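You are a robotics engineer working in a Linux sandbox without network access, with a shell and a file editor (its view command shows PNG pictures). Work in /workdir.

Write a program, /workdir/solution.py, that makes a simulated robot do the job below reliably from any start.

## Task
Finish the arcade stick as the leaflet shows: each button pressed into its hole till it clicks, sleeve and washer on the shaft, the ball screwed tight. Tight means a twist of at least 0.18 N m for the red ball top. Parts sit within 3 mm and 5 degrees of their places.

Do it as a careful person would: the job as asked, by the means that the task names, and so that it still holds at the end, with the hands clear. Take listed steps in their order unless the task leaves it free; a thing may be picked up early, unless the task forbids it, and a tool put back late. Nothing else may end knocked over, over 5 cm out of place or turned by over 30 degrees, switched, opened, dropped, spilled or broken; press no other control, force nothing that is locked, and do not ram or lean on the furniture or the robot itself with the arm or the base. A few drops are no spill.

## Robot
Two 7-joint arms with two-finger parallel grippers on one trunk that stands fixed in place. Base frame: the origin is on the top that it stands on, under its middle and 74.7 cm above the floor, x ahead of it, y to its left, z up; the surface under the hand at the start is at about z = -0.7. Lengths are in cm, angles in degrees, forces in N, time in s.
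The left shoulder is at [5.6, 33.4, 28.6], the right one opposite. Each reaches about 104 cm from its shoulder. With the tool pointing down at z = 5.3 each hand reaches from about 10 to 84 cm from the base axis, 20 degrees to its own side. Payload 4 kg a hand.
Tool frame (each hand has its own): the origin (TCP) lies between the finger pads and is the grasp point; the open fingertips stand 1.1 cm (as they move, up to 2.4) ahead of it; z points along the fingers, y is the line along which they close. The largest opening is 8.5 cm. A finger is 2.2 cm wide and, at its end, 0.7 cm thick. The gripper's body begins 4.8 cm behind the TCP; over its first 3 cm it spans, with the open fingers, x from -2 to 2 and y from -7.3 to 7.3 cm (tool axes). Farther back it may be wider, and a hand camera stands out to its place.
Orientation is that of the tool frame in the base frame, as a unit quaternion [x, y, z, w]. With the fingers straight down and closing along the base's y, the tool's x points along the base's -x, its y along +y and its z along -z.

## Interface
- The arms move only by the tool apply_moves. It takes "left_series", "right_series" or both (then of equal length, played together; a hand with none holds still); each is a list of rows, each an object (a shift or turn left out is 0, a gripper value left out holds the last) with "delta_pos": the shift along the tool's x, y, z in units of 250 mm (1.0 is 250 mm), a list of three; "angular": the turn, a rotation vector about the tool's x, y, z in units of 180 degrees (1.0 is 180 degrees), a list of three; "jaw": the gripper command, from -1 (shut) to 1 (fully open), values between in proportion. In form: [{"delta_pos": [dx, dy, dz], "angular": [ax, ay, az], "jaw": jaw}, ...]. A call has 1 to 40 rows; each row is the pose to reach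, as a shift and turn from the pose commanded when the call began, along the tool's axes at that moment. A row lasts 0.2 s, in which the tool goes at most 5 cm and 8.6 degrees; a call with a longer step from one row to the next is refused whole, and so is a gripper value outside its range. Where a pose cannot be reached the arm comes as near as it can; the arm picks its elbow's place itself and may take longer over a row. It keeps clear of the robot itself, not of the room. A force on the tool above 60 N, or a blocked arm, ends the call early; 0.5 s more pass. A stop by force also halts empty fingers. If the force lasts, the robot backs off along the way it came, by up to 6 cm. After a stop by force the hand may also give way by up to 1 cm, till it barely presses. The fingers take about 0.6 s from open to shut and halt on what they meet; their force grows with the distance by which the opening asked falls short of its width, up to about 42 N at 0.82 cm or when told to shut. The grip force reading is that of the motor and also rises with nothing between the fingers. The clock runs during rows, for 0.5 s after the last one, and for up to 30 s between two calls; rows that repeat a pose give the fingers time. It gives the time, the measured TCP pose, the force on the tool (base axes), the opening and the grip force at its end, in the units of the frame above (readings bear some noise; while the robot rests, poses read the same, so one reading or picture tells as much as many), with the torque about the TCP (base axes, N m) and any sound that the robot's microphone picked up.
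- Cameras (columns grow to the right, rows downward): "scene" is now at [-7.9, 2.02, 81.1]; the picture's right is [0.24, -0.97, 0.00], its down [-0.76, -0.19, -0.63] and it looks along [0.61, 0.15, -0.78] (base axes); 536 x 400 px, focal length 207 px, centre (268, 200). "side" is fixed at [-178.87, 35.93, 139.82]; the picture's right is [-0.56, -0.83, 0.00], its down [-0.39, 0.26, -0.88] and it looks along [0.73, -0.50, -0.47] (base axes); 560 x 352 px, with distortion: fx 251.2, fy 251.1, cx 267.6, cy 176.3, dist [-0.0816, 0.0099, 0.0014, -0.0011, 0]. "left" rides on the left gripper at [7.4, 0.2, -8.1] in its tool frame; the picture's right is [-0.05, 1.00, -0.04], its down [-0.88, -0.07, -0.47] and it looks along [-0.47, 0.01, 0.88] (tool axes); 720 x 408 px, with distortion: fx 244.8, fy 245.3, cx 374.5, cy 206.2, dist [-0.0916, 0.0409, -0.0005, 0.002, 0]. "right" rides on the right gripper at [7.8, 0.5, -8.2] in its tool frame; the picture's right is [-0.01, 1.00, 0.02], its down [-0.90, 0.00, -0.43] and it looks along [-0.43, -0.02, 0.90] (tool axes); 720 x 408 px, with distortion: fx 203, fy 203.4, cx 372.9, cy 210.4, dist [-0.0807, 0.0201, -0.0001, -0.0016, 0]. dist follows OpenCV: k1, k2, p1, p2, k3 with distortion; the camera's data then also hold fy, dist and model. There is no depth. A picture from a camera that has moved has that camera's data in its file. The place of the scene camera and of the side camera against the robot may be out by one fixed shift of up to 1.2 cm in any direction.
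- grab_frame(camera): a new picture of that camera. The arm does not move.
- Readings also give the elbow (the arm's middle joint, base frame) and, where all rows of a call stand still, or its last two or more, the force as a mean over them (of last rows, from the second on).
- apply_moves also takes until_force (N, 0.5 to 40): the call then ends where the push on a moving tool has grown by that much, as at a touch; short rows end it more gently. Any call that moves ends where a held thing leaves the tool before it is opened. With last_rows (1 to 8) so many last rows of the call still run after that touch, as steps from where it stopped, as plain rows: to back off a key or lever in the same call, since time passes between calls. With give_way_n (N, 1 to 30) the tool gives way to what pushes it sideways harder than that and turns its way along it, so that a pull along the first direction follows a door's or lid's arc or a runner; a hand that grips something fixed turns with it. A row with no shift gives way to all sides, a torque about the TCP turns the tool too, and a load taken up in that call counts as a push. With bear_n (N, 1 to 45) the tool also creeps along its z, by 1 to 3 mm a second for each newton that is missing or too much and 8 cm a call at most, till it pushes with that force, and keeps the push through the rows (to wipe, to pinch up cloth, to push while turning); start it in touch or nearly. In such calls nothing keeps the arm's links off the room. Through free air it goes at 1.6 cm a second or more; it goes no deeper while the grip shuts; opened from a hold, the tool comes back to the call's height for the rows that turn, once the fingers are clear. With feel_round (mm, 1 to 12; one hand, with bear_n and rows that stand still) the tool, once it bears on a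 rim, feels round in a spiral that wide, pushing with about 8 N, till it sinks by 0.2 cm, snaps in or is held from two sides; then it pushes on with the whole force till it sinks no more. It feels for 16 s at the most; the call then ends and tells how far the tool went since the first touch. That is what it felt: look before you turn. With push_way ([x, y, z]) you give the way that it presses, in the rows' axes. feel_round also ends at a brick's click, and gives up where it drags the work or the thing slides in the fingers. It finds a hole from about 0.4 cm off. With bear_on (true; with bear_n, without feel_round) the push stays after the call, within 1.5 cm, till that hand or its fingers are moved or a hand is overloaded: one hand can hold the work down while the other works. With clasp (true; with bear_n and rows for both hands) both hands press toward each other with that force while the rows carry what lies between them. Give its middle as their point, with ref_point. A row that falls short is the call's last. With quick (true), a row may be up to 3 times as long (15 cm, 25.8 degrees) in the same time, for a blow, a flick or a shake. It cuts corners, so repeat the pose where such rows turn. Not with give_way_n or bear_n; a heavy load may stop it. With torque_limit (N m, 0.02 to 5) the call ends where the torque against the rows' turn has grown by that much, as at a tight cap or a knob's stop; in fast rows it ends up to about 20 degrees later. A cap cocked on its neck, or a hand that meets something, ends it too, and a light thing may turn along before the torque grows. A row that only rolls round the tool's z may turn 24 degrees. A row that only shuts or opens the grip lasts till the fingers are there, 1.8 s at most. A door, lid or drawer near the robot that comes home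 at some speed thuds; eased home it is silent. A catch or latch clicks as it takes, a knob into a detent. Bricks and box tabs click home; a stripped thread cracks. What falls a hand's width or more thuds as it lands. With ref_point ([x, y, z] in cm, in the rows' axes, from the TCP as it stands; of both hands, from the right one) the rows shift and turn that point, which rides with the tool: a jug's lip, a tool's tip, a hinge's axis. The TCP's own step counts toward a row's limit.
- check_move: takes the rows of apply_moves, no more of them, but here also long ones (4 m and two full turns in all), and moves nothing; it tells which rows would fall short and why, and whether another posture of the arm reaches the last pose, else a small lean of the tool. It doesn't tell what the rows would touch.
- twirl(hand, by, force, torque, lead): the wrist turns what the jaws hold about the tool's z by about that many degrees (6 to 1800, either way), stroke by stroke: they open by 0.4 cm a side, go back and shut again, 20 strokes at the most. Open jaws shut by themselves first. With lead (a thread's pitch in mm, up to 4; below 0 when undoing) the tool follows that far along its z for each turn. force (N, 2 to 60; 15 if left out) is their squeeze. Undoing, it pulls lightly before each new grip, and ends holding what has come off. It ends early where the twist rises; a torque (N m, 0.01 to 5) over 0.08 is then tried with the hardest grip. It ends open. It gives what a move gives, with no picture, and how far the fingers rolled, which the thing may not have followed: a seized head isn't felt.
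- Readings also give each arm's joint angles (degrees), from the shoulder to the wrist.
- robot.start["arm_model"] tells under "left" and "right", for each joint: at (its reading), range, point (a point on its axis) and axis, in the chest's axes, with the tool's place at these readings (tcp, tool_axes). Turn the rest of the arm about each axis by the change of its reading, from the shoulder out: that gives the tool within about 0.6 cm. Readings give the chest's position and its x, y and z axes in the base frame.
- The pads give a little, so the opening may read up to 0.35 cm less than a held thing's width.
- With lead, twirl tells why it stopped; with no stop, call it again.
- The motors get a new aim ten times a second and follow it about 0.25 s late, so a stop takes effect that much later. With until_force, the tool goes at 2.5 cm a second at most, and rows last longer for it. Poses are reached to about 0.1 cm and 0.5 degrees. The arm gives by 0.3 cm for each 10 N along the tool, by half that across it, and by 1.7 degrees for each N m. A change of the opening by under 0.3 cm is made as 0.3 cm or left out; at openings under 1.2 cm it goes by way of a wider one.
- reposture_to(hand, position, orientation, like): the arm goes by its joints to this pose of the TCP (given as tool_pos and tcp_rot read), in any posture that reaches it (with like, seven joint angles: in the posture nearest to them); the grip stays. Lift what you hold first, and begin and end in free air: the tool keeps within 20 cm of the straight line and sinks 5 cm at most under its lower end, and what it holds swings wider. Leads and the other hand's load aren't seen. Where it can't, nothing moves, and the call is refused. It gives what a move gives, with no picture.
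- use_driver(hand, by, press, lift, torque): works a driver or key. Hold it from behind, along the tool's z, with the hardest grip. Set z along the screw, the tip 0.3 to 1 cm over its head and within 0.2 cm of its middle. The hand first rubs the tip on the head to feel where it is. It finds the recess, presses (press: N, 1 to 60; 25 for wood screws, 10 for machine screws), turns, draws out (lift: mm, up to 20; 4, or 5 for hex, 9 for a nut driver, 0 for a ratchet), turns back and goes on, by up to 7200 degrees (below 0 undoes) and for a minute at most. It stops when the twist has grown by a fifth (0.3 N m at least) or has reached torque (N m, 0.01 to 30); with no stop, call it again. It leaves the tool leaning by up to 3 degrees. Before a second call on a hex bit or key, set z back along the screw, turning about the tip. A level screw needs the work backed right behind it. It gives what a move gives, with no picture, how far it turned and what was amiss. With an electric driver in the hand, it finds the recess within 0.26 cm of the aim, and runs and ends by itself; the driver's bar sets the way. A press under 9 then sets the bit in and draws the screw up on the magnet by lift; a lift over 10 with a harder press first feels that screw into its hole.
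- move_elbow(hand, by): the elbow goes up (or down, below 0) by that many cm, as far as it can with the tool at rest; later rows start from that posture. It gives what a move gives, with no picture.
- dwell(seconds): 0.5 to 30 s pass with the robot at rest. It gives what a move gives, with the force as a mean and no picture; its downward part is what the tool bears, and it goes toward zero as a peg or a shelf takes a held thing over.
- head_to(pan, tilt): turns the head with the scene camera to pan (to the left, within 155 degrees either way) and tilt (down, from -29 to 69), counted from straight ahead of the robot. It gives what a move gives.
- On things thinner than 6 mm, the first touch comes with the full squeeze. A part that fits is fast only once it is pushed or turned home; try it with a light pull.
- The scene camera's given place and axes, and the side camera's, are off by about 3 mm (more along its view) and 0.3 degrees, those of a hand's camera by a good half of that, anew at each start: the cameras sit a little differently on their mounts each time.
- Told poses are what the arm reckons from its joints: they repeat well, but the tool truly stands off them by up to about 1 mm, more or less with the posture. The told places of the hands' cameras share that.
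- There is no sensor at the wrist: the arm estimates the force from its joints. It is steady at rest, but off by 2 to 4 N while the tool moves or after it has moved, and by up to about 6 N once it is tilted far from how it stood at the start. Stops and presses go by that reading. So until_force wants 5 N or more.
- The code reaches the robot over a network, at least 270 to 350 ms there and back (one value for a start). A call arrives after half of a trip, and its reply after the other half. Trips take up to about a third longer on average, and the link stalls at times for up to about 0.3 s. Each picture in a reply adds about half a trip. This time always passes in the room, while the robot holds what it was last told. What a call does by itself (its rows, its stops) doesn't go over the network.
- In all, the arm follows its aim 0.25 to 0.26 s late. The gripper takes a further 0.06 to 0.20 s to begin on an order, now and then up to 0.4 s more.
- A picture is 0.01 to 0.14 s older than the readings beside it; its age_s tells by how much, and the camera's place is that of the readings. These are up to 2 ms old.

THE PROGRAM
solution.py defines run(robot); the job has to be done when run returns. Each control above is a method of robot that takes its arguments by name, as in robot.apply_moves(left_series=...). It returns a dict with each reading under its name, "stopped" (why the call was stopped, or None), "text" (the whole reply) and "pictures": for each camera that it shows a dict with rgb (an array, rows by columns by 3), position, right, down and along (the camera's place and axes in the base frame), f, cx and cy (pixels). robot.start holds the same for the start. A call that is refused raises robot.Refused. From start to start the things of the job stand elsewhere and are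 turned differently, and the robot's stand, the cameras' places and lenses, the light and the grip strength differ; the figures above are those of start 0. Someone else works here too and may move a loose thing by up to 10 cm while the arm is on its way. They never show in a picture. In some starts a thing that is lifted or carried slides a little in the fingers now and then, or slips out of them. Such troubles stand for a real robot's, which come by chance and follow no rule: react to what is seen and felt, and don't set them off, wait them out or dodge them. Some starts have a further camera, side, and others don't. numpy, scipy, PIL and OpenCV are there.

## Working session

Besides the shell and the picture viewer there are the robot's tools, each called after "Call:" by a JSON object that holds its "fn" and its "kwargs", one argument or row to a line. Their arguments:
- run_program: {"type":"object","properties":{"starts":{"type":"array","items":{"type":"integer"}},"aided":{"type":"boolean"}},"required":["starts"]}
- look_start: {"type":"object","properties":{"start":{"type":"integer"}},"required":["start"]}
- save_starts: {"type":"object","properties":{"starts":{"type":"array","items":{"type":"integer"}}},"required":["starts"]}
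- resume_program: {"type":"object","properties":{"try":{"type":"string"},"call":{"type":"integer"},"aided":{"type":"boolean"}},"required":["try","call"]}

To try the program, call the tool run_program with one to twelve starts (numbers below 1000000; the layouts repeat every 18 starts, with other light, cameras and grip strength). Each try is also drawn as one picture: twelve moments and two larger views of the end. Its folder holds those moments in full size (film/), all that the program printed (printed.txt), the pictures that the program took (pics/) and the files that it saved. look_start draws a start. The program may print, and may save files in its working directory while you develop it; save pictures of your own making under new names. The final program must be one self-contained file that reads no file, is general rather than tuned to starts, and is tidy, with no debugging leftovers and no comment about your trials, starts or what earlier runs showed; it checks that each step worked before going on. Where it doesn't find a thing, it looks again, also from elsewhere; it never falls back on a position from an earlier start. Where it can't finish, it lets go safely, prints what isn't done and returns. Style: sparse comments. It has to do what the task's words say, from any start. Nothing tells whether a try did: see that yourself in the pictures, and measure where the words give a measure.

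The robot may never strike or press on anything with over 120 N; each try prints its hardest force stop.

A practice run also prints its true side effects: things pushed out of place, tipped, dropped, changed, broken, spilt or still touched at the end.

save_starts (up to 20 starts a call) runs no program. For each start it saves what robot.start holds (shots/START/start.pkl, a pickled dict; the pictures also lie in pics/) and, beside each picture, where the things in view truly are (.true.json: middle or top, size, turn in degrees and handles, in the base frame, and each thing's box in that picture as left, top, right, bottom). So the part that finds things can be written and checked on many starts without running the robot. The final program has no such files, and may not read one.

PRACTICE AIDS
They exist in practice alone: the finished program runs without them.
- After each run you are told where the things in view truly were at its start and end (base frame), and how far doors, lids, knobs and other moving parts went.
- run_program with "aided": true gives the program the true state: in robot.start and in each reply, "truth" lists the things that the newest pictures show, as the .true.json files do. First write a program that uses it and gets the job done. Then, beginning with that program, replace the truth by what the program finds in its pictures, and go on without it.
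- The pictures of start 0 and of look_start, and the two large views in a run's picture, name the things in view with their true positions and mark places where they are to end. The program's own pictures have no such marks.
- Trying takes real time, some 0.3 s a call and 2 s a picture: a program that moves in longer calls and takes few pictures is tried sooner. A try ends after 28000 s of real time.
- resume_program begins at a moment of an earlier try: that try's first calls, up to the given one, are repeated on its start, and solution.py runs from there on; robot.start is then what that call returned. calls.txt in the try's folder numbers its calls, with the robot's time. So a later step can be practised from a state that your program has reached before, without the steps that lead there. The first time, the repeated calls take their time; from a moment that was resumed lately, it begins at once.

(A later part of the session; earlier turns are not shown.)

```bash
cd /workdir && ls && wc -l src/*.py && cat dev/build.py && cat src/a_vision.py
```

```text
dev
pics
runs
shots
solution.py
src
src_v1
start0
tmp
  476 src/a_vision.py
  184 src/b_hand.py
  615 src/c_job.py
   60 src/d_dev.py
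 1335 total
import sys
final='final' in sys.argv
s=''.join(open('/workdir/src/'+f).read() for f in ('a_vision.py','b_hand.py','c_job.py'))
if final: s=''.join(l for l in s.splitlines(True) if not l.rstrip().endswith('#D'))
else: s+=open('/workdir/src/d_dev.py').read()+''.join(open(f).read() for f in sys.argv[1:])
open('/workdir/solution.py','w').write(s); compile(s,'solution.py','exec'); print(len(s.splitlines()),'lines')
"""Finishes the arcade stick: buttons, sleeve, washer and ball top. Lengths are in cm."""
import itertools
from collections import namedtuple
from functools import lru_cache

import cv2
import numpy as np
from scipy.spatial.transform import Rotation

X, Y, Z = np.eye(3)

# A part is a stack of cylinders (radius, bottom, top) above its foot.
LARGE = ((1.36, 0, 0.6), (1.46, 0.6, 2.0), (1.7, 2.0, 2.3), (1.25, 2.3, 3.05))
SMALL = ((1.06, 0, 0.6), (1.16, 0.6, 2.0), (1.4, 2.0, 2.3), (0.95, 2.3, 3.05))
SLEEVE = ((0.62, 0, 3.4),)
SLEEVE_BORE = 0.38
WASHER = ((1.9, 0, 0.3),)
BALL = ((1.75, 0, 3.3),)
BALL_MIDDLE = 1.55
HUES = dict(red=357, orange=21, yellow=48, green=130, teal=178, blue=221, purple=265)

# The case's frame lies in the middle of its panel, with the stick toward -x.
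CASE_HALF = np.array([15.0, 9.5])
CASE_HEIGHT = 4.5
BAR = ((-13.05, 4.55), (-1.6, 5.04))
SHAFT = (-9.2, -1.8)
SHAFT_TOP = 4.3

Step = namedtuple("Step", "name shape colour place seat")
LEAFLET = [
    Step("small orange button", SMALL, "orange", (2.8, 6.4), -2.0),
    Step("small purple button", SMALL, "purple", (6.8, 6.4), -2.0),
    Step("small white button", SMALL, "white", (10.8, 6.4), -2.0),
    Step("upper red button", LARGE, "red", (-1.2, -0.8), -2.0),
    Step("upper yellow button", LARGE, "yellow", (2.8, 0.6), -2.0),
    Step("upper green button", LARGE, "green", (6.8, 0.6), -2.0),
    Step("upper blue button", LARGE, "blue", (10.8, 0.0), -2.0),
    Step("lower white button", LARGE, "white", (-1.2, -5.1), -2.0),
    Step("lower red button", LARGE, "red", (2.8, -3.7), -2.0),
    Step("lower yellow button", LARGE, "yellow", (6.8, -3.7), -2.0),
    Step("lower green button", LARGE, "green", (10.8, -4.3), -2.0),
    Step("sleeve", SLEEVE, "black", SHAFT, 0.0),
    Step("washer", WASHER, "black", SHAFT, 0.0),
    Step("ball top", BALL, "red", SHAFT, 3.4),
]
BUTTONS = LEAFLET[:11]


def norm(v):
    return np.linalg.norm(v, axis=-1)


def unit(v):
    return v / np.maximum(norm(v), 1e-9)[..., None]


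def turn(axis, degrees):
    return Rotation.from_rotvec(np.asarray(axis, float) * degrees, degrees=True).as_matrix()


def rotvec(matrix):
    return Rotation.from_matrix(matrix).as_rotvec(degrees=True)


def wrap(degrees):
    return (degrees + 180) % 360 - 180


def bearing(v):
    return np.degrees(np.arctan2(v[1], v[0]))


def fingertip(width):
    """How far the fingertips stand ahead of the TCP at this opening."""
    return np.sqrt(5.7 ** 2 - (width / 2 - 0.65) ** 2) - 3.3


class Pose:
    def __init__(self, pos=(0, 0, 0), rot=np.eye(3)):
        self.pos, self.rot = np.array(pos, float), np.array(rot, float)

    def __call__(self, points):
        return np.asarray(points, float) @ self.rot.T + self.pos

    def __mul__(self, other):
        return Pose(self(other.pos), self.rot @ other.rot)

    def __add__(self, shift):
        return Pose(self.pos + shift, self.rot)

    def inverse(self):
        return Pose(-self.pos @ self.rot, self.rot.T)


def beyond(case, points):
    """The level distance of points from the case; below 0 over it."""
    over = np.abs(case.inverse()(points)[..., :2]) - CASE_HALF
    return norm(np.maximum(over, 0)) + np.minimum(over.max(-1), 0)


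def tone(rgb, colour):
    """A level that is higher on a thing of this colour than around it."""
    r, g, b = rgb[..., 0], rgb[..., 1], rgb[..., 2]
    top = np.maximum(np.maximum(r, g), b)
    if colour == "lit":
        return 1.5 * np.log(top + 60)
    if colour == "white":
        return np.log(np.minimum(np.minimum(r, g), b) + 60)
    if colour == "black":
        return -1.5 * np.log(top / 2 + (r + g + b) / 6 + 60)
    u, v = (r - (g + b) / 2) / (top + 25), 0.866 * (g - b) / (top + 25)
    cos, sin = float(np.cos(np.radians(HUES[colour]))), float(np.sin(np.radians(HUES[colour])))
    along, across = u * cos + v * sin, np.abs(v * cos - u * sin)
    return 1.5 * np.maximum(along - 1.5 * np.maximum(across - 0.3 * along, 0), -0.1)


class View:
    """A picture from a hand's camera. The hand's mount corrects the camera's told pose."""

    def __init__(self, picture, hand, tool, width, case=None):
        self.rgb = cv2.GaussianBlur(np.asarray(picture["rgb"], np.float32), (0, 0), 0.7)
        u, _, vt = np.linalg.svd(np.array([picture[k] for k in ("right", "down", "along")], float))
        self.told = Pose(picture["position"], (u @ vt).T)
        self.focal = np.array([picture["f"], picture.get("fy", picture["f"])])
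        self.centre = np.array([picture["cx"], picture["cy"]])
        self.dist = picture.get("dist", [0] * 5)
        self.hand, self.tool, self.case = hand, tool, case
        self.clear = self.beside_gripper(width)

    @property
    def camera(self):
        return self.told * self.hand.mount

    def pixels(self, points):
        q = self.camera.inverse()(points)
        depth = np.maximum(q[..., 2], np.hypot(q[..., 0], q[..., 1]) / 2.6 + 1e-6)
        x, y = q[..., 0] / depth, q[..., 1] / depth
        k1, k2, p1, p2, k3 = self.dist
        r = x * x + y * y
        gain = 1 + r * (k1 + r * (k2 + r * k3))
        bent = [x * gain + 2 * p1 * x * y + p2 * (r + 2 * x * x), y * gain + p1 * (r + 2 * y * y) + 2 * p2 * x * y]
        return np.stack(bent, -1) * self.focal + self.centre

    def beside_gripper(self, width):
        clear = np.zeros(self.rgb.shape[:2], np.float32)
        clear[4:-4, 4:-4] = 1
        tip, half = fingertip(width), width / 2
        pad = [(1.1, half, tip), (1.1, half + 0.75, tip), (1.1, half, tip - 3.8), (1.4, half + 1.2, tip - 3.8)]
        link = [(2.0, half + 0.1, tip - 3.7), (2.0, half + 2.6, tip - 4.3), (2.0, 0.6, -9.5), (2.0, 6.5, -9.5)]
        palm = [(3.9, 0, -7.2), (3.9, 4.5, -7.2), (1.5, 0, -5.6), (1.5, 4.5, -5.6), (3.9, 0, -9.5), (3.9, 4.5, -9.5)]
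        for side, corners in itertools.product((-1, 1), (pad, link, palm)):
            box = np.array([(x * face, y * side, z) for x, y, z in corners for face in (-1, 1)])
            uv = self.pixels(self.tool(box))
            cv2.fillConvexPoly(clear, cv2.convexHull(np.round(uv).astype(np.int32)), 0)
        return cv2.erode(clear, np.ones((3, 3)))

    def sees(self, points):
        """Which of the points lie in the picture, hidden neither by the gripper nor by the case's panel."""
        shows, eye = sample(self.clear, self.pixels(points)) > 0.99, self.camera.pos
        if self.case and eye[2] > self.case.pos[2]:
            depth = np.maximum(self.case.pos[2] - 0.1 - points[..., 2:], 0)
            crossing = points + (eye - points) * depth / (depth + eye[2] - self.case.pos[2])
            shows &= (depth[..., 0] == 0) | (beyond(self.case, crossing) > 0)
        return shows

    def project(self, points, tangents):
        """Pixels of edge points, and their outward normals in the picture."""
        uv = self.pixels(points)
        way = unit(self.pixels(points + 0.01 * tangents) - uv)
        return uv, np.stack([-way[..., 1], way[..., 0]], -1)

    @lru_cache(maxsize=12)
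    def slopes(self, colour):
        level = cv2.GaussianBlur(tone(self.rgb, colour), (0, 0), 0.8) / 8
        return np.dstack([cv2.Sobel(level, cv2.CV_32F, 1, 0), cv2.Sobel(level, cv2.CV_32F, 0, 1), self.clear])

    def agreement(self, uv, normals, colour):
        """How well, from 0 to 1, an edge of that colour runs through each pixel, and which of them show."""
        got = sample(self.slopes(colour), uv)
        size, shows = norm(got[..., :2]), got[..., 2] > 0.99
        inward = np.maximum(-(got[..., :2] * normals).sum(-1), 0) / (size + 1e-9)
        faint = 0.012 if colour == "black" else 0.025
        return inward ** 6 * size ** 2 / (size ** 2 + faint ** 2) * shows, shows

    def match(self, points, tangents, colour, reach):
        """Seeks the edge across each point: gives its offset (px), a weight, and pixels per cm of shift."""
        uv, normals = self.project(points, tangents)
        rate = np.stack([((self.pixels(points + 0.01 * e) - uv) * normals).sum(-1) for e in (X, Y, Z)], -1) * 100
        span = np.maximum(reach * norm(rate), 1.5)
        count = int(2 * min(span.max(), 30)) + 4
        offsets = np.arange(-count, count + 1) / 2
        lines = uv[:, None] + offsets[:, None] * normals[:, None]
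        along = normals[:, None, ::-1] * (1, -1)
        rgb = sum(sample(self.rgb, lines + k * along) for k in (-1, 0, 1)) / 3
        level, shows = tone(rgb, colour), sample(self.clear, lines) > 0.99
        step = norm(rgb[:, :-4] - rgb[:, 4:])
        before, middle, after, offsets = step[:, :-2], step[:, 1:-1], step[:, 2:], offsets[3:-3]
        peak = (middle > before) & (middle >= after) & shows[:, :-6] & shows[:, 6:]
        fall = np.maximum(level[:, 1:-5] - level[:, 5:-1], 0) * peak
        merit = fall * np.maximum(1 - (offsets / (span[:, None] + 1)) ** 2, 0)
        at = np.arange(len(uv)), merit.argmax(1)
        fine = (before[at] - after[at]) / np.minimum(before[at] + after[at] - 2 * middle[at], -1e-9) / 4
        strength = fall[at] * (merit[at] > 0)
        weight = strength ** 2 / (strength ** 2 + (0.3 * np.percentile(strength, 85) + 0.01) ** 2)
        return offsets[at[1]] + np.clip(fine, -0.5, 0.5), weight, rate


def sample(image, uv):
    flat = np.asarray(uv, np.float32).reshape(-1, 2)
    padded = np.zeros((len(flat) // 512 + 1, 512, 2), np.float32)
    padded.reshape(-1, 2)[:len(flat)] = flat
    got = cv2.remap(image, padded, None, cv2.INTER_LINEAR).reshape(-1, *image.shape[2:])
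    return got[:len(flat)].reshape(uv.shape[:-1] + image.shape[2:])


def circle(count):
    angles = (np.arange(count) + 0.5) * 2 * np.pi / count
    return np.stack([np.cos(angles), np.sin(angles), 0 * angles], -1)


def pierces(eye, points, cylinder):
    """Whether the rays from the eye through the points pass through an upright cylinder at the origin."""
    radius, bottom, top = cylinder
    rays = points - eye
    slope = rays[:, :2] / np.where(np.abs(rays[:, 2:]) < 1e-6, 1e-6, rays[:, 2:])
    start, run = eye[:2] + slope * (bottom - eye[2]), slope * (top - bottom)
    share = np.clip(-(start * run).sum(1) / ((run * run).sum(1) + 1e-12), 0, 1)
    return norm(start + share[:, None] * run) < radius


def outline(shape, eye):
    """A part's silhouette in its own frame: points, and tangents that run anticlockwise for the eye."""
    if shape is BALL:
        radius, way = shape[0][0], eye - BALL_MIDDLE * Z
        sine, ahead = radius / norm(way), unit(way)
        side = unit(np.cross(ahead, X if abs(ahead[0]) < 0.9 else Y))
        normals = circle(48) @ [side, np.cross(ahead, side), ahead] * np.sqrt(1 - sine ** 2) + sine * ahead
        points = BALL_MIDDLE * Z + radius * normals
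        return points, unit(np.cross(eye - points, normals))
    found = []
    for cylinder in shape:
        radius, bottom, top = cylinder
        ring = circle(int(30 * radius) + 4)
        pieces = []
        for height, face in ((bottom, -1), (top, 1)):
            points = radius * ring + height * Z
            wall, lid = ((eye - points) * ring).sum(1), (eye[2] - height) * face
            normals = ring * abs(lid) + np.outer(np.abs(wall), face * Z)
            pieces.append(np.hstack([points, normals])[wall * lid < 0])
        if norm(eye[:2]) > radius:
            count = int((top - bottom) * norm(eye[:2]) / norm(eye) / 0.2)
            opening = np.degrees(np.arccos(radius / norm(eye[:2])))
            for side in (-1, 1):
                normal = turn(Z, bearing(eye) + side * opening)[:, 0]
                heights = np.linspace(bottom, top, count + 2)[1:-1]
                pieces.append(np.hstack([radius * normal + np.outer(heights, Z), np.tile(normal, (count, 1))]))
        piece = np.vstack(pieces)
        for other in shape:
            if other is not cylinder:
                piece = piece[~pierces(eye, piece[:, :3] + 0.06 * unit(piece[:, 3:]), other)]
        found.append(piece)
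    found = np.vstack(found)
    return found[:, :3], unit(np.cross(eye - found[:, :3], found[:, 3:]))


def rims(shape, eye):
    """The near rims of a button's flange and cap, where a lit top meets a shaded wall."""
    points, tangents = [], []
    for radius, bottom, top in shape[-2:]:
        ring = circle(int(30 * radius) + 4)
        rim = radius * ring + top * Z
        near = ((unit(eye - rim) * ring).sum(1) > 0.17) & (eye[2] > top)
        points.append(rim[near])
        tangents.append(np.cross(Z, ring)[near])
    return np.vstack(points), np.vstack(tangents)


def part_edges(step):
    if len(step.shape) > 1:
        return lambda eye: [(*outline(step.shape, eye), step.colour), (*rims(step.shape, eye), "lit")]
    if step.shape is SLEEVE:
        bore = circle(14) * SLEEVE_BORE + SLEEVE[0][2] * Z, np.cross(Z, circle(14)), "black"
        return lambda eye: [(*outline(step.shape, eye), step.colour)] + [bore] * bool(unit(eye)[2] > 0.6)
    return lambda eye: [(*outline(step.shape, eye), step.colour)]


def case_edges(fitted, unsure=()):
    """The edges that the case shows once these steps are done: open holes, fitted buttons and the teal bar."""
    def edges(eye):
        groups = []
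        for step in BUTTONS:
            middle = np.array([*step.place, 0])
            if step in fitted:
                foot = middle + step.seat * Z
                for trace, colour in ((outline, step.colour), (rims, "lit")):
                    points, tangents = trace(step.shape[-2:], eye - foot)
                    groups.append((points + foot, tangents, colour, step))
            elif step not in unsure:
                # Only a hole's near rim is sharp in any light; the far wall may be bright or dark.
                radius, ring = step.shape[1][0], circle(48)
                near = (unit(eye - middle - radius * ring) * ring).sum(1) > -0.04
                groups.append((middle + radius * ring[near], np.cross(Z, ring[near]), "black", step))
        (left, low), (right, high) = BAR
        points = [(x, y, 0) for y in (low, high) for x in np.linspace(left + 0.3, right - 0.3, 24)]
        points += [(x, (low + high) / 2, 0) for x in (left, right) for _ in range(3)]
        groups.append((np.array(points), np.repeat([X, -X, -Y, Y], [24, 24, 3, 3], axis=0), "teal", None))
        points, tangents = (np.vstack([group[k] for group in groups]) for k in (0, 1))
        sizes = [len(group[0]) for group in groups]
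        colours = np.repeat([group[2] for group in groups], sizes)
        hidden = np.zeros(len(points), bool)
        for step in fitted:
            foot = np.array([*step.place, step.seat])
            others = np.repeat([group[3] is not step for group in groups], sizes)
            for radius, bottom, top in step.shape[-2:]:
                hidden |= others & pierces(eye - foot, points - foot, (radius + 0.15, bottom, top))
        keeps = {colour: (colours == colour) & ~hidden for colour in sorted(set(colours))}
        return [(points[keep], tangents[keep], colour) for colour, keep in keeps.items()]
    return edges


def shown(view, edges, pose):
    """The model's edges in the base frame, as far as the picture shows them."""
    for points, tangents, colour in edges(pose.inverse()(view.camera.pos)):
        keep = view.sees(pose(points))
        if keep.any():
            yield pose(points[keep]), tangents[keep] @ pose.rot.T, colour


def support(view, edges, pose, least=0.5):
    """The share of the model's visible edges that the picture bears out, if at least so many are visible."""
    marks = []
    for points, tangents, colour in shown(view, edges, pose):
        offset, weight, rate = view.match(points, tangents, colour, 0.15)
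        close = np.exp(-(offset / (0.9 + 0.04 * norm(rate))) ** 2) * (weight > 0)
        marks.extend(close * np.sqrt(view.agreement(*view.project(points, tangents), colour)[0]))
    whole = sum(len(group[0]) for group in edges(pose.inverse()(view.camera.pos)))
    return sum(marks) / max(len(marks), least * whole)


def fit(views, edges, pose, spread, reaches=(0.4, 0.25, 0.12, 0.1), calibrate=False):
    """Moves a model onto the edges in the views. spread: how far it may be off (3 x cm, 3 x degrees)."""
    spread = np.maximum([*spread, *np.repeat([0.2, 0.25], 3) * calibrate, 0.4], 1e-5)
    total = np.zeros(13)
    for reach in reaches:
        rows = [np.zeros((0, 15))]
        for view in views:
            camera = view.camera
            for points, tangents, colour in shown(view, edges, pose):
                offset, weight, rate = view.match(points, tangents, colour, reach)
                swing, pan = (np.radians(np.cross(points - pivot.pos, rate)) for pivot in (pose, camera))
                rows.append(np.column_stack([rate, swing, -rate @ camera.rot, -pan @ camera.rot,
                                             np.ones(len(rate)), offset, weight]))
        rows = np.vstack(rows)
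        rates, offsets, weights = rows[:, :13] * spread, rows[:, 13], rows[:, 14]
        change = np.zeros(13)
        for scale in (4, 2, 1, 0.6, 0.6):
            trust = weights / (1 + ((offsets - rates @ change) / scale) ** 2) ** 2
            change = np.linalg.solve(rates.T * trust @ rates + np.eye(13), rates.T @ (trust * offsets) - total)
        total[:12] += change[:12]
        change *= spread
        pose = Pose(pose.pos + change[:3], turn(change[3:6], 1) @ pose.rot)
        if calibrate:
            views[0].hand.mount *= Pose(change[6:9], turn(change[9:12], 1))
    return pose


def spots(view, colour, radius, grid, pitch):
    """How much more of the colour lies within the radius of each grid point than around it."""
    uv = view.pixels(grid)
    shows = sample(view.clear, uv) * (unit(view.camera.pos - grid)[..., 2] > 0.45).astype(np.float32)
    level = tone(sample(view.rgb, uv), colour) * shows
    inner, outer = (cv2.GaussianBlur(level, (0, 0), k * radius / pitch)
                    / (cv2.GaussianBlur(shows, (0, 0), k * radius / pitch) + 1e-6) for k in (0.5, 1.1))
    return (inner - outer) * (shows > 0.99)


def plane(middle, reach, pitch):
    line = np.arange(-round(reach / pitch), round(reach / pitch) + 1) * pitch
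    return middle + line[:, None, None] * X + line[None, :, None] * Y


def spot_case(view, fitted, middle, reach):
    """The likeliest poses of the case, found by the pattern of its holes and buttons."""
    pitch, rim = 0.3, 50
    grid = plane(middle, reach + rim * pitch, pitch)
    marks = [(step.place, step.colour if step in fitted else "black") for step in BUTTONS]
    marks += [((x, (BAR[0][1] + BAR[1][1]) / 2), "teal") for x in np.linspace(BAR[0][0] + 1, BAR[1][0] - 1, 4)]
    maps = {colour: np.tanh(spots(view, colour, 0.7 if colour == "teal" else 1.5, grid, pitch) / 0.25)
            for colour in {colour for _, colour in marks}}
    size, found = len(grid) - 2 * rim, []
    for yaw in range(0, 360, 3):
        rot, score = turn(Z, yaw), 0
        for place, colour in marks:
            i, j = np.round(rot[:2, :2] @ place / pitch).astype(int) + rim
            score = score + maps[colour][i:i + size, j:j + size]
        i, j = np.unravel_index(score.argmax(), score.shape)
        found.append((score[i, j], Pose(grid[i + rim, j + rim], rot)))
    return [pose for _, pose in sorted(found, key=lambda entry: -entry[0])[:3]]


def scan(views, edges, pose, reach, pitch):
    """The level shift of a model that best lines it up with the edges in the views."""
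    shifts, score = plane(np.zeros(3), reach, pitch).reshape(-1, 3), 0
    for view in views:
        for points, tangents, colour in edges(pose.inverse()(view.camera.pos)):
            normals = view.project(pose(points), tangents @ pose.rot.T)[1]
            marks, shows = view.agreement(view.pixels(pose(points) + shifts[:, None]), normals, colour)
            score = score + marks.sum(1) / np.maximum(shows.sum(1), 0.6 * len(points) + 1e-9)
    return pose + shifts[score.argmax()]


def colour_of(view, shape, pose):
    """The colour name, among those of parts of this shape, that fits what lies at the pose."""
    radius, _, top = shape[-1]
    ring = circle(24) * radius * (0.5 if shape in (LARGE, SMALL, BALL) else 0.75) + 0.9 * top * Z
    rgb = np.median(sample(view.rgb, view.pixels(pose(ring))), 0)
    hue, saturation, value = cv2.cvtColor(rgb[None, None] / 255, cv2.COLOR_RGB2HSV)[0, 0]
    if saturation < 0.3 or value < 0.2:
        return "white" if value > 0.45 else "black"
    names = {step.colour for step in LEAFLET if step.shape is shape} & set(HUES)
    off, name = min([(abs(wrap(hue - HUES[name])), name) for name in names] + [(28, "other")])
    return name


def has_cap(view, pose):
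    """Over 1 where a large button's bright cap stands out from its flange. The ball is shaded smoothly."""
    (radius, _, top), ring = LARGE[-1], circle(36)
    ring = ring[(unit(pose.inverse()(view.camera.pos) - radius * ring - top * Z) * ring).sum(1) > -0.1]
    rim = pose(radius * ring + top * Z)
    outward = unit(np.cross(np.cross(Z, ring) @ pose.rot.T, view.camera.pos - rim))
    lines = rim[:, None] + np.linspace(-0.6, 0.2, 9)[:, None] * outward[:, None]
    level = tone(sample(view.rgb, view.pixels(lines)), "lit")
    fall = level[:, :-3] - level[:, 3:]
    sudden = fall[:, 3:5].max(1) - 2 * np.maximum(fall[:, 0], 0)
    return (np.median(sudden) + np.percentile(fall[:, 3:].max(1), 30)) / 0.19


def covers(shape, eye, points, margin):
    """Whether the eye sees these points in line with a part, all in the part's frame."""
    if shape is BALL:
        return norm(np.cross(unit(points - eye), BALL_MIDDLE * Z - eye)) < shape[0][0] + margin
    return np.any([pierces(eye, points, np.add(cylinder, (margin, -margin, margin))) for cylinder in shape], 0)


def clutter(view, middle, reach, parts):
    """Points at the height of the middle where the picture shows edges of other things than these parts."""
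    grid = plane(middle, reach, 0.1)
    level = cv2.GaussianBlur(np.log(sample(view.rgb, view.pixels(grid)) + 40), (0, 0), 1)
    sharp = np.abs(level - cv2.GaussianBlur(level, (0, 0), 2)).mean(2)
    shows = view.sees(grid)
    for shape, pose in parts:
        local = pose.inverse()
        shows &= ~covers(shape, local(view.camera.pos), local(grid).reshape(-1, 3), 0.1).reshape(shows.shape)
    sharp *= cv2.erode(shows.astype(np.uint8), cv2.getStructuringElement(cv2.MORPH_ELLIPSE, (9, 9)))
    return grid[::3, ::3][cv2.dilate(sharp, np.ones((3, 3)))[::3, ::3] > 0.028]


def find_parts(views, step, middle, reach, most=8):
    """Upright parts of the step's kind that stand at about the height of the middle, as (score, pose)."""
    pitch, edges = 0.25, part_edges(step)
    radius, top = max(step.shape)[0], step.shape[-1][2]
    grid = plane(middle + (0.5 if step.shape is BALL else 0.75) * top * Z, reach, pitch)
    level = np.min([spots(view, step.colour, radius, grid, pitch) for view in views], 0)
    peaks = (level == cv2.dilate(level, np.ones((7, 7)))) & (level > 0.01)
    found = []
    for point in grid[peaks][np.argsort(-level[peaks])[:most if step.colour in HUES else 6 * most]]:
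        pose = scan(views, edges, Pose([*point[:2], middle[2]]), 1.2, 0.15)
        pose = fit(views, edges, pose, (1, 1, 0.4, 0, 0, 0), (0.35, 0.2, 0.1))
        score = np.sqrt(np.prod([support(view, edges, pose) for view in (views[0], views[-1])]))
        if score > 0.2 and colour_of(views[0], step.shape, pose) == step.colour:
            if step.colour == "red":
                capped = np.mean([has_cap(view, pose) for view in views]) > 1
                score *= 0.55 if capped == (step.shape is BALL) else 1
            found.append((score, pose))
    found.sort(key=lambda entry: -entry[0])
    return [entry for k, entry in enumerate(found) if all(norm(entry[1].pos - p.pos) > 1.5 for _, p in found[:k])]
```

```bash
cd /workdir && cat src/b_hand.py src/d_dev.py
```

```text
class Mishap(Exception):
    """Something did not go as it should; the step may be tried again."""


def facing(yaw, lean=0):
    """Fingers down, the camera's side at this bearing, the tips leaned toward that side."""
    return turn(Z, yaw) @ turn(Y, -lean) @ np.diag([1.0, -1.0, -1.0])


def yaw_of(tool):
    return bearing(tool.rot[:, 1]) + 90


def pinch(point, yaw, lean, depth, width):
    """The tool pose that pinches the point, with the fingers' lowest corner this far below it."""
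    rot, sin, cos = facing(yaw, lean), abs(np.sin(np.radians(lean))), np.cos(np.radians(lean))
    inset = np.clip(depth / (sin + cos), 0.3, 1.1)
    ahead = fingertip(width) - (depth - inset * sin) / cos
    return Pose(point - rot @ [np.sign(lean) * (inset - 1.1), 0, ahead], rot)


def gripper_points(width):
    """Points on the outside of the gripper and its camera, in the tool's frame."""
    tip, half = fingertip(width), width / 2
    rows = [(1.1, half, tip), (1.1, half + 0.7, tip), (1.1, half + 0.8, tip - 1.2), (1.1, half + 0.9, tip - 2.4),
            (1.9, half + 0.3, tip - 3.7), (1.9, half + 2.4, tip - 4.0), (2.0, half + 3.5, -6.5), (4.0, 4.0, -7.5),
            (4.6, 3.0, -13), (4.6, 3.0, -18)]
    points = [(x * k, y * side, z) for x, y, z in rows for k in (-1, 0, 1) for side in (-1, 1)]
    return np.array(points + [(x, y, z) for x, z in ((6, -8.0), (10, -6.5)) for y in (-3, 0, 3)])


class Hand:
    def __init__(self, robot, name):
        self.robot, self.name, self.reading = robot, name, robot.start
        self.side = 1 if name == "left" else -1
        model = robot.start["arm_model"][name]
        joints = np.array(model["point"])[[1, 3, 5]]
        self.shoulder = joints[0] @ np.array(robot.start["chest axes"]) + robot.start["chest position"]
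        self.links = norm(np.diff([*joints, model["tcp"]], axis=0))
        self.aim, self.mount = self.tool, Pose()
        self.heard = ""
        self.asked = self.width
        self.held = self.taken_at = self.lost_at = None

    @property
    def tool(self):
        rot = Rotation.from_quat(self.reading[self.name + "_tcp_rot"])
        return Pose(self.reading[self.name + "_tool_pos"], rot.as_matrix())

    @property
    def width(self):
        return self.reading[self.name + "_width"]

    @property
    def force(self):
        return np.array(self.reading[self.name + "_wrist_force"])

    def call(self, control, **arguments):
        reply = getattr(self.robot, control)(**arguments)
        if self.name + "_tool_pos" in reply:
            self.reading = reply
        self.heard += str(reply.get("heard", ""))
        if self.held and (self.width < self.asked + 0.15 or "left the tool" in str(reply.get("stopped"))):
            self.held, self.lost_at = None, (self.tool * self.held).pos
        dev_call(self, control, arguments, reply)  #D
        return reply

    def look(self, case=None):
        picture = self.call("grab_frame", camera=self.name)["pictures"][self.name]
        return View(picture, self, self.tool, self.width, case)

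    def outward(self, point):
        return bearing(point - self.shoulder)

    def twist(self, tool):
        """How far the tool is rolled from the middle of the wrist's range."""
        return wrap(yaw_of(tool) - self.outward(tool.pos))

    def posture(self, tool):
        """The joint angles for this pose, with the elbow up."""
        upper, fore, last = self.links
        reach = tool.pos - last * tool.rot[:, 2] - self.shoulder
        cosine = (norm(reach) ** 2 - upper ** 2 - fore ** 2) / (2 * upper * fore)
        elbow = np.arccos(np.clip(cosine, -1, 1))
        shoulder = np.arccos(unit(reach)[2]) - np.arctan2(fore * np.sin(elbow), upper + fore * np.cos(elbow))
        forearm = np.append(unit(reach[:2]) * np.sin(shoulder + elbow), np.cos(shoulder + elbow))
        bends = np.degrees([shoulder, 0, elbow - max(cosine - 1, 0), 0, np.arccos(forearm @ tool.rot[:, 2])])
        return np.array([-bearing(reach), *bends, -self.twist(tool)])

    def strain(self, tool):
        """0 for an easy pose, over 1 for one that the arm should not be asked for."""
        _, shoulder, _, elbow, _, wrist, roll = self.posture(tool)
        excess = [(shoulder - 62) / 16, (48 - elbow) / 24, (elbow - 126) / 16, (wrist - 98) / 15,
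                  (abs(roll) - 70) / 80]
        return (np.maximum(excess, 0) ** 2).sum()

    def within_reach(self, tool):
        """The nearest pose at this height, in line with the shoulder, that leaves the elbow some room."""
        out = turn(Z, self.outward(tool.pos))[:, 0]
        for shift in sorted(range(-60, 20), key=abs):
            if 30 < self.posture(tool + shift * out)[3] < 138:
                return tool + shift * out
        raise Mishap("a place is out of reach")

    def path(self, start, end, stride):
        """Poses from start to end, a row apart; the tool rolls the way that the wrist allows."""
        yaws = [self.outward(pose.pos) + self.twist(pose) for pose in (start, end)]
        return self.sweep(start, end, yaws[1] - yaws[0], stride)

    @staticmethod
    def sweep(start, end, roll, stride):
        tilt = rotvec(turn(Z, -roll) @ end.rot @ start.rot.T)
        rows = max(norm(end.pos - start.pos) / stride, np.hypot(roll, norm(tilt)) / 8, 1)
        shares = np.linspace(0, 1, int(np.ceil(rows)) + 1)[1:]
        return [Pose(start.pos + k * (end.pos - start.pos), turn(Z, k * roll) @ turn(tilt, k) @ start.rot)
                for k in shares]

    def play(self, poses, width=None, **options):
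        """Plays poses as rows and keeps track of the commanded pose. Gives the reason of a stop, or None."""
        self.asked = self.asked if width is None else width
        for first in range(0, len(poses), 40):
            chunk, rows = poses[first:first + 40], []
            for pose in chunk:
                shift = self.aim.inverse() * pose
                rows.append(dict(delta_pos=(shift.pos / 25).tolist(), angular=(rotvec(shift.rot) / 180).tolist()))
                if width is not None:
                    rows[-1]["jaw"] = float(np.clip(width / 4.25 - 1, -1, 1))
            reply = self.call("apply_moves", **{self.name + "_series": rows}, **options)
            short = any("out of reach" in key for key in reply)
            self.aim = chunk[-1]
            if reply["stopped"] or short or "bear_n" in options:
                self.aim += (self.tool.pos[2] - self.aim.pos[2]) * Z
                if norm(self.aim.pos - self.tool.pos) > 0.15 or "feel_round" in options or not options:
                    self.aim = self.tool
            if reply["stopped"]:
                return reply["stopped"]
        return None

    def move(self, *goals, width=None, stride=4.0):
        """Moves through free air."""
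        poses = [pose for leg in zip((self.aim,) + goals, goals) for pose in self.path(*leg, stride)]
        stopped = self.play(poses, None if self.held else width)
        if stopped:
            raise Mishap(stopped)
        if norm(self.tool.pos - self.aim.pos) > 0.08 or norm(rotvec(self.tool.rot.T @ self.aim.rot)) > 0.4:
            self.aim = self.tool

    def lower(self, goal, stride=0.2):
        """Goes gently to the goal, or till something is touched."""
        return self.play(self.path(self.aim, goal, stride), until_force=7)

    def bear(self, force, rows=5, shift=0, **options):
        """Presses straight down with this force."""
        if self.aim.rot[2, 2] > -0.998:
            options["push_way"] = (-self.aim.rot[2]).tolist()
        return self.play([self.aim + shift] * rows, bear_n=force, **options)

    def grip(self, width):
        self.play([self.aim] * 2, width)

    def check_hold(self):
        if not self.held:
            raise Mishap("it slipped out of the fingers")

    def let_go(self, rise):
        self.grip(self.width + 0.6)
        self.move(self.aim + rise * Z, stride=1.2)

    def unwind(self, height):
        """Rises, rolls the wrist to the middle of its range, and brings the elbow up."""
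        high = self.aim + max(height - self.aim.pos[2], 0) * Z
        goal = Pose(high.pos, facing(self.outward(high.pos)))
        roll = self.side * self.reading[self.name + "_joint angles"][6]
        roll += wrap(-self.twist(high) - roll)
        self.play(self.path(self.aim, high, 4.0) + self.sweep(high, goal, roll, 4.0))
        like = self.posture(goal) * [self.side, 1, 1, 1, 1, 1, self.side]
        try:
            self.call("reposture_to", hand=self.name, position=goal.pos.tolist(), like=like.tolist(),
                      orientation=Rotation.from_matrix(goal.rot).as_quat().tolist())
        except self.robot.Refused:
            self.call("move_elbow", hand=self.name, by=10)
        self.aim = self.tool


import pickle as _pk, time as _tm
np.set_printoptions(precision=2, suppress=True, linewidth=250)
_D = dict(n=0, t=0, truth=None, views=[], job=None, t0=_tm.time())


def _f(a):
    if isinstance(a, (float, np.floating)): return "%.2f" % a
    if isinstance(a, (list, tuple, np.ndarray)): return "[" + " ".join(_f(b) for b in a) + "]"
    return str(a)


def log(*a):
    with open("log.txt", "a") as f: f.write("%d %.0fs " % (_D["n"], _D["t"]) + " ".join(_f(b) for b in a) + "\n")


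def dev_start(job):
    _D["job"] = job


def dev_end(job):
    print("done", len(job.done), "sim %.0f real %.0f cpu %.0f MB %d" % (_D["t"], _tm.time() - _D["t0"], _tm.process_time(), __import__("resource").getrusage(0).ru_maxrss / 1000))


def dev_call(hand, control, args, reply):
    _D["n"] += 1; _D["t"] = reply.get("time", _D["t"]); job = _D["job"]
    if control == "grab_frame":
        _D["truth"] = reply.get("truth")
        pic = {k: v for k, v in reply["pictures"][hand.name].items() if k != "rgb"}
        P = lambda p: p and (p.pos, p.rot)
        with open("views.pkl", "ab") as f:
            _pk.dump(dict(n=_D["n"], hand=hand.name, pic=pic, tool=P(hand.tool), width=hand.width, mount=P(hand.mount), case=P(job.case), done=len(job.done), truth=_D["truth"]), f)
        return
    o = {k: v for k, v in args.items() if "series" not in k and k not in ("position", "orientation", "hand")}
    with open("moves.txt", "a") as f:
        f.write(" ".join(_f(b) for b in (_D["n"], _D["t"], hand.name[0], control[:5], len(args.get(hand.name + "_series", [])), hand.tool.pos, "yaw %.0f" % yaw_of(hand.tool), "F", hand.force, "w", hand.width, [int(j) for j in hand.reading[hand.name + "_joint angles"]], o or "", reply["stopped"] or "", reply.get("heard", ""), [k for k in reply if "reach" in k] or "")) + "\n")
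    if reply.get("heard", "snap") != "snap" or any("reach" in k for k in reply) or (reply["stopped"] and not o):
        log("EVENT", reply["stopped"], reply.get("heard", ""), [k for k in reply if "reach" in k], hand.tool.pos)


def dev_truth(step, pose, rot=np.eye(3)):
    name = {SLEEVE: "shaft sleeve", WASHER: "dust washer", BALL: "red ball top"}.get(step.shape) or ("large " if step.shape is LARGE else "small ") + step.colour + " button"
    T = [t for t in _D["truth"] or [] if t["name"] == name]
    if not T: return ""
    h = {SLEEVE: 1.7, WASHER: .15}.get(step.shape, 1.65)
    t = min(T, key=lambda t: norm(t["centre"] - pose(h * Z)))
    return "TRUTH-est " + _f((t["centre"] - pose(h * Z)) @ rot) + " " + " ".join("%s %s" % (k, _f(v)) for k, v in t.items() if k not in ("name", "centre", "box", "yaw"))


def dev_state(job):
    P = lambda p: (p.pos.tolist(), p.rot.tolist())
    state = dict(case=P(job.case), mounts=[P(h.mount) for h in job.hands], done=len(job.done), loose=[(LEAFLET.index(e.step), float(e.score), P(e.pose)) for e in job.loose], ground=getattr(job, "ground", np.zeros(0)).tolist())
    with open("states.txt", "a") as f: f.write("%d %r\n" % (_D["n"], state))


def dev_restore(job, state):
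    job.case = Pose(*state["case"]); job.done = LEAFLET[:state["done"]]; job.ground = np.array(state["ground"])
    for h, m in zip(job.hands, state["mounts"]): h.mount = Pose(*m)
    job.loose = [Sighting(LEAFLET[i], s, Pose(*p)) for i, s, p in state["loose"]]
```

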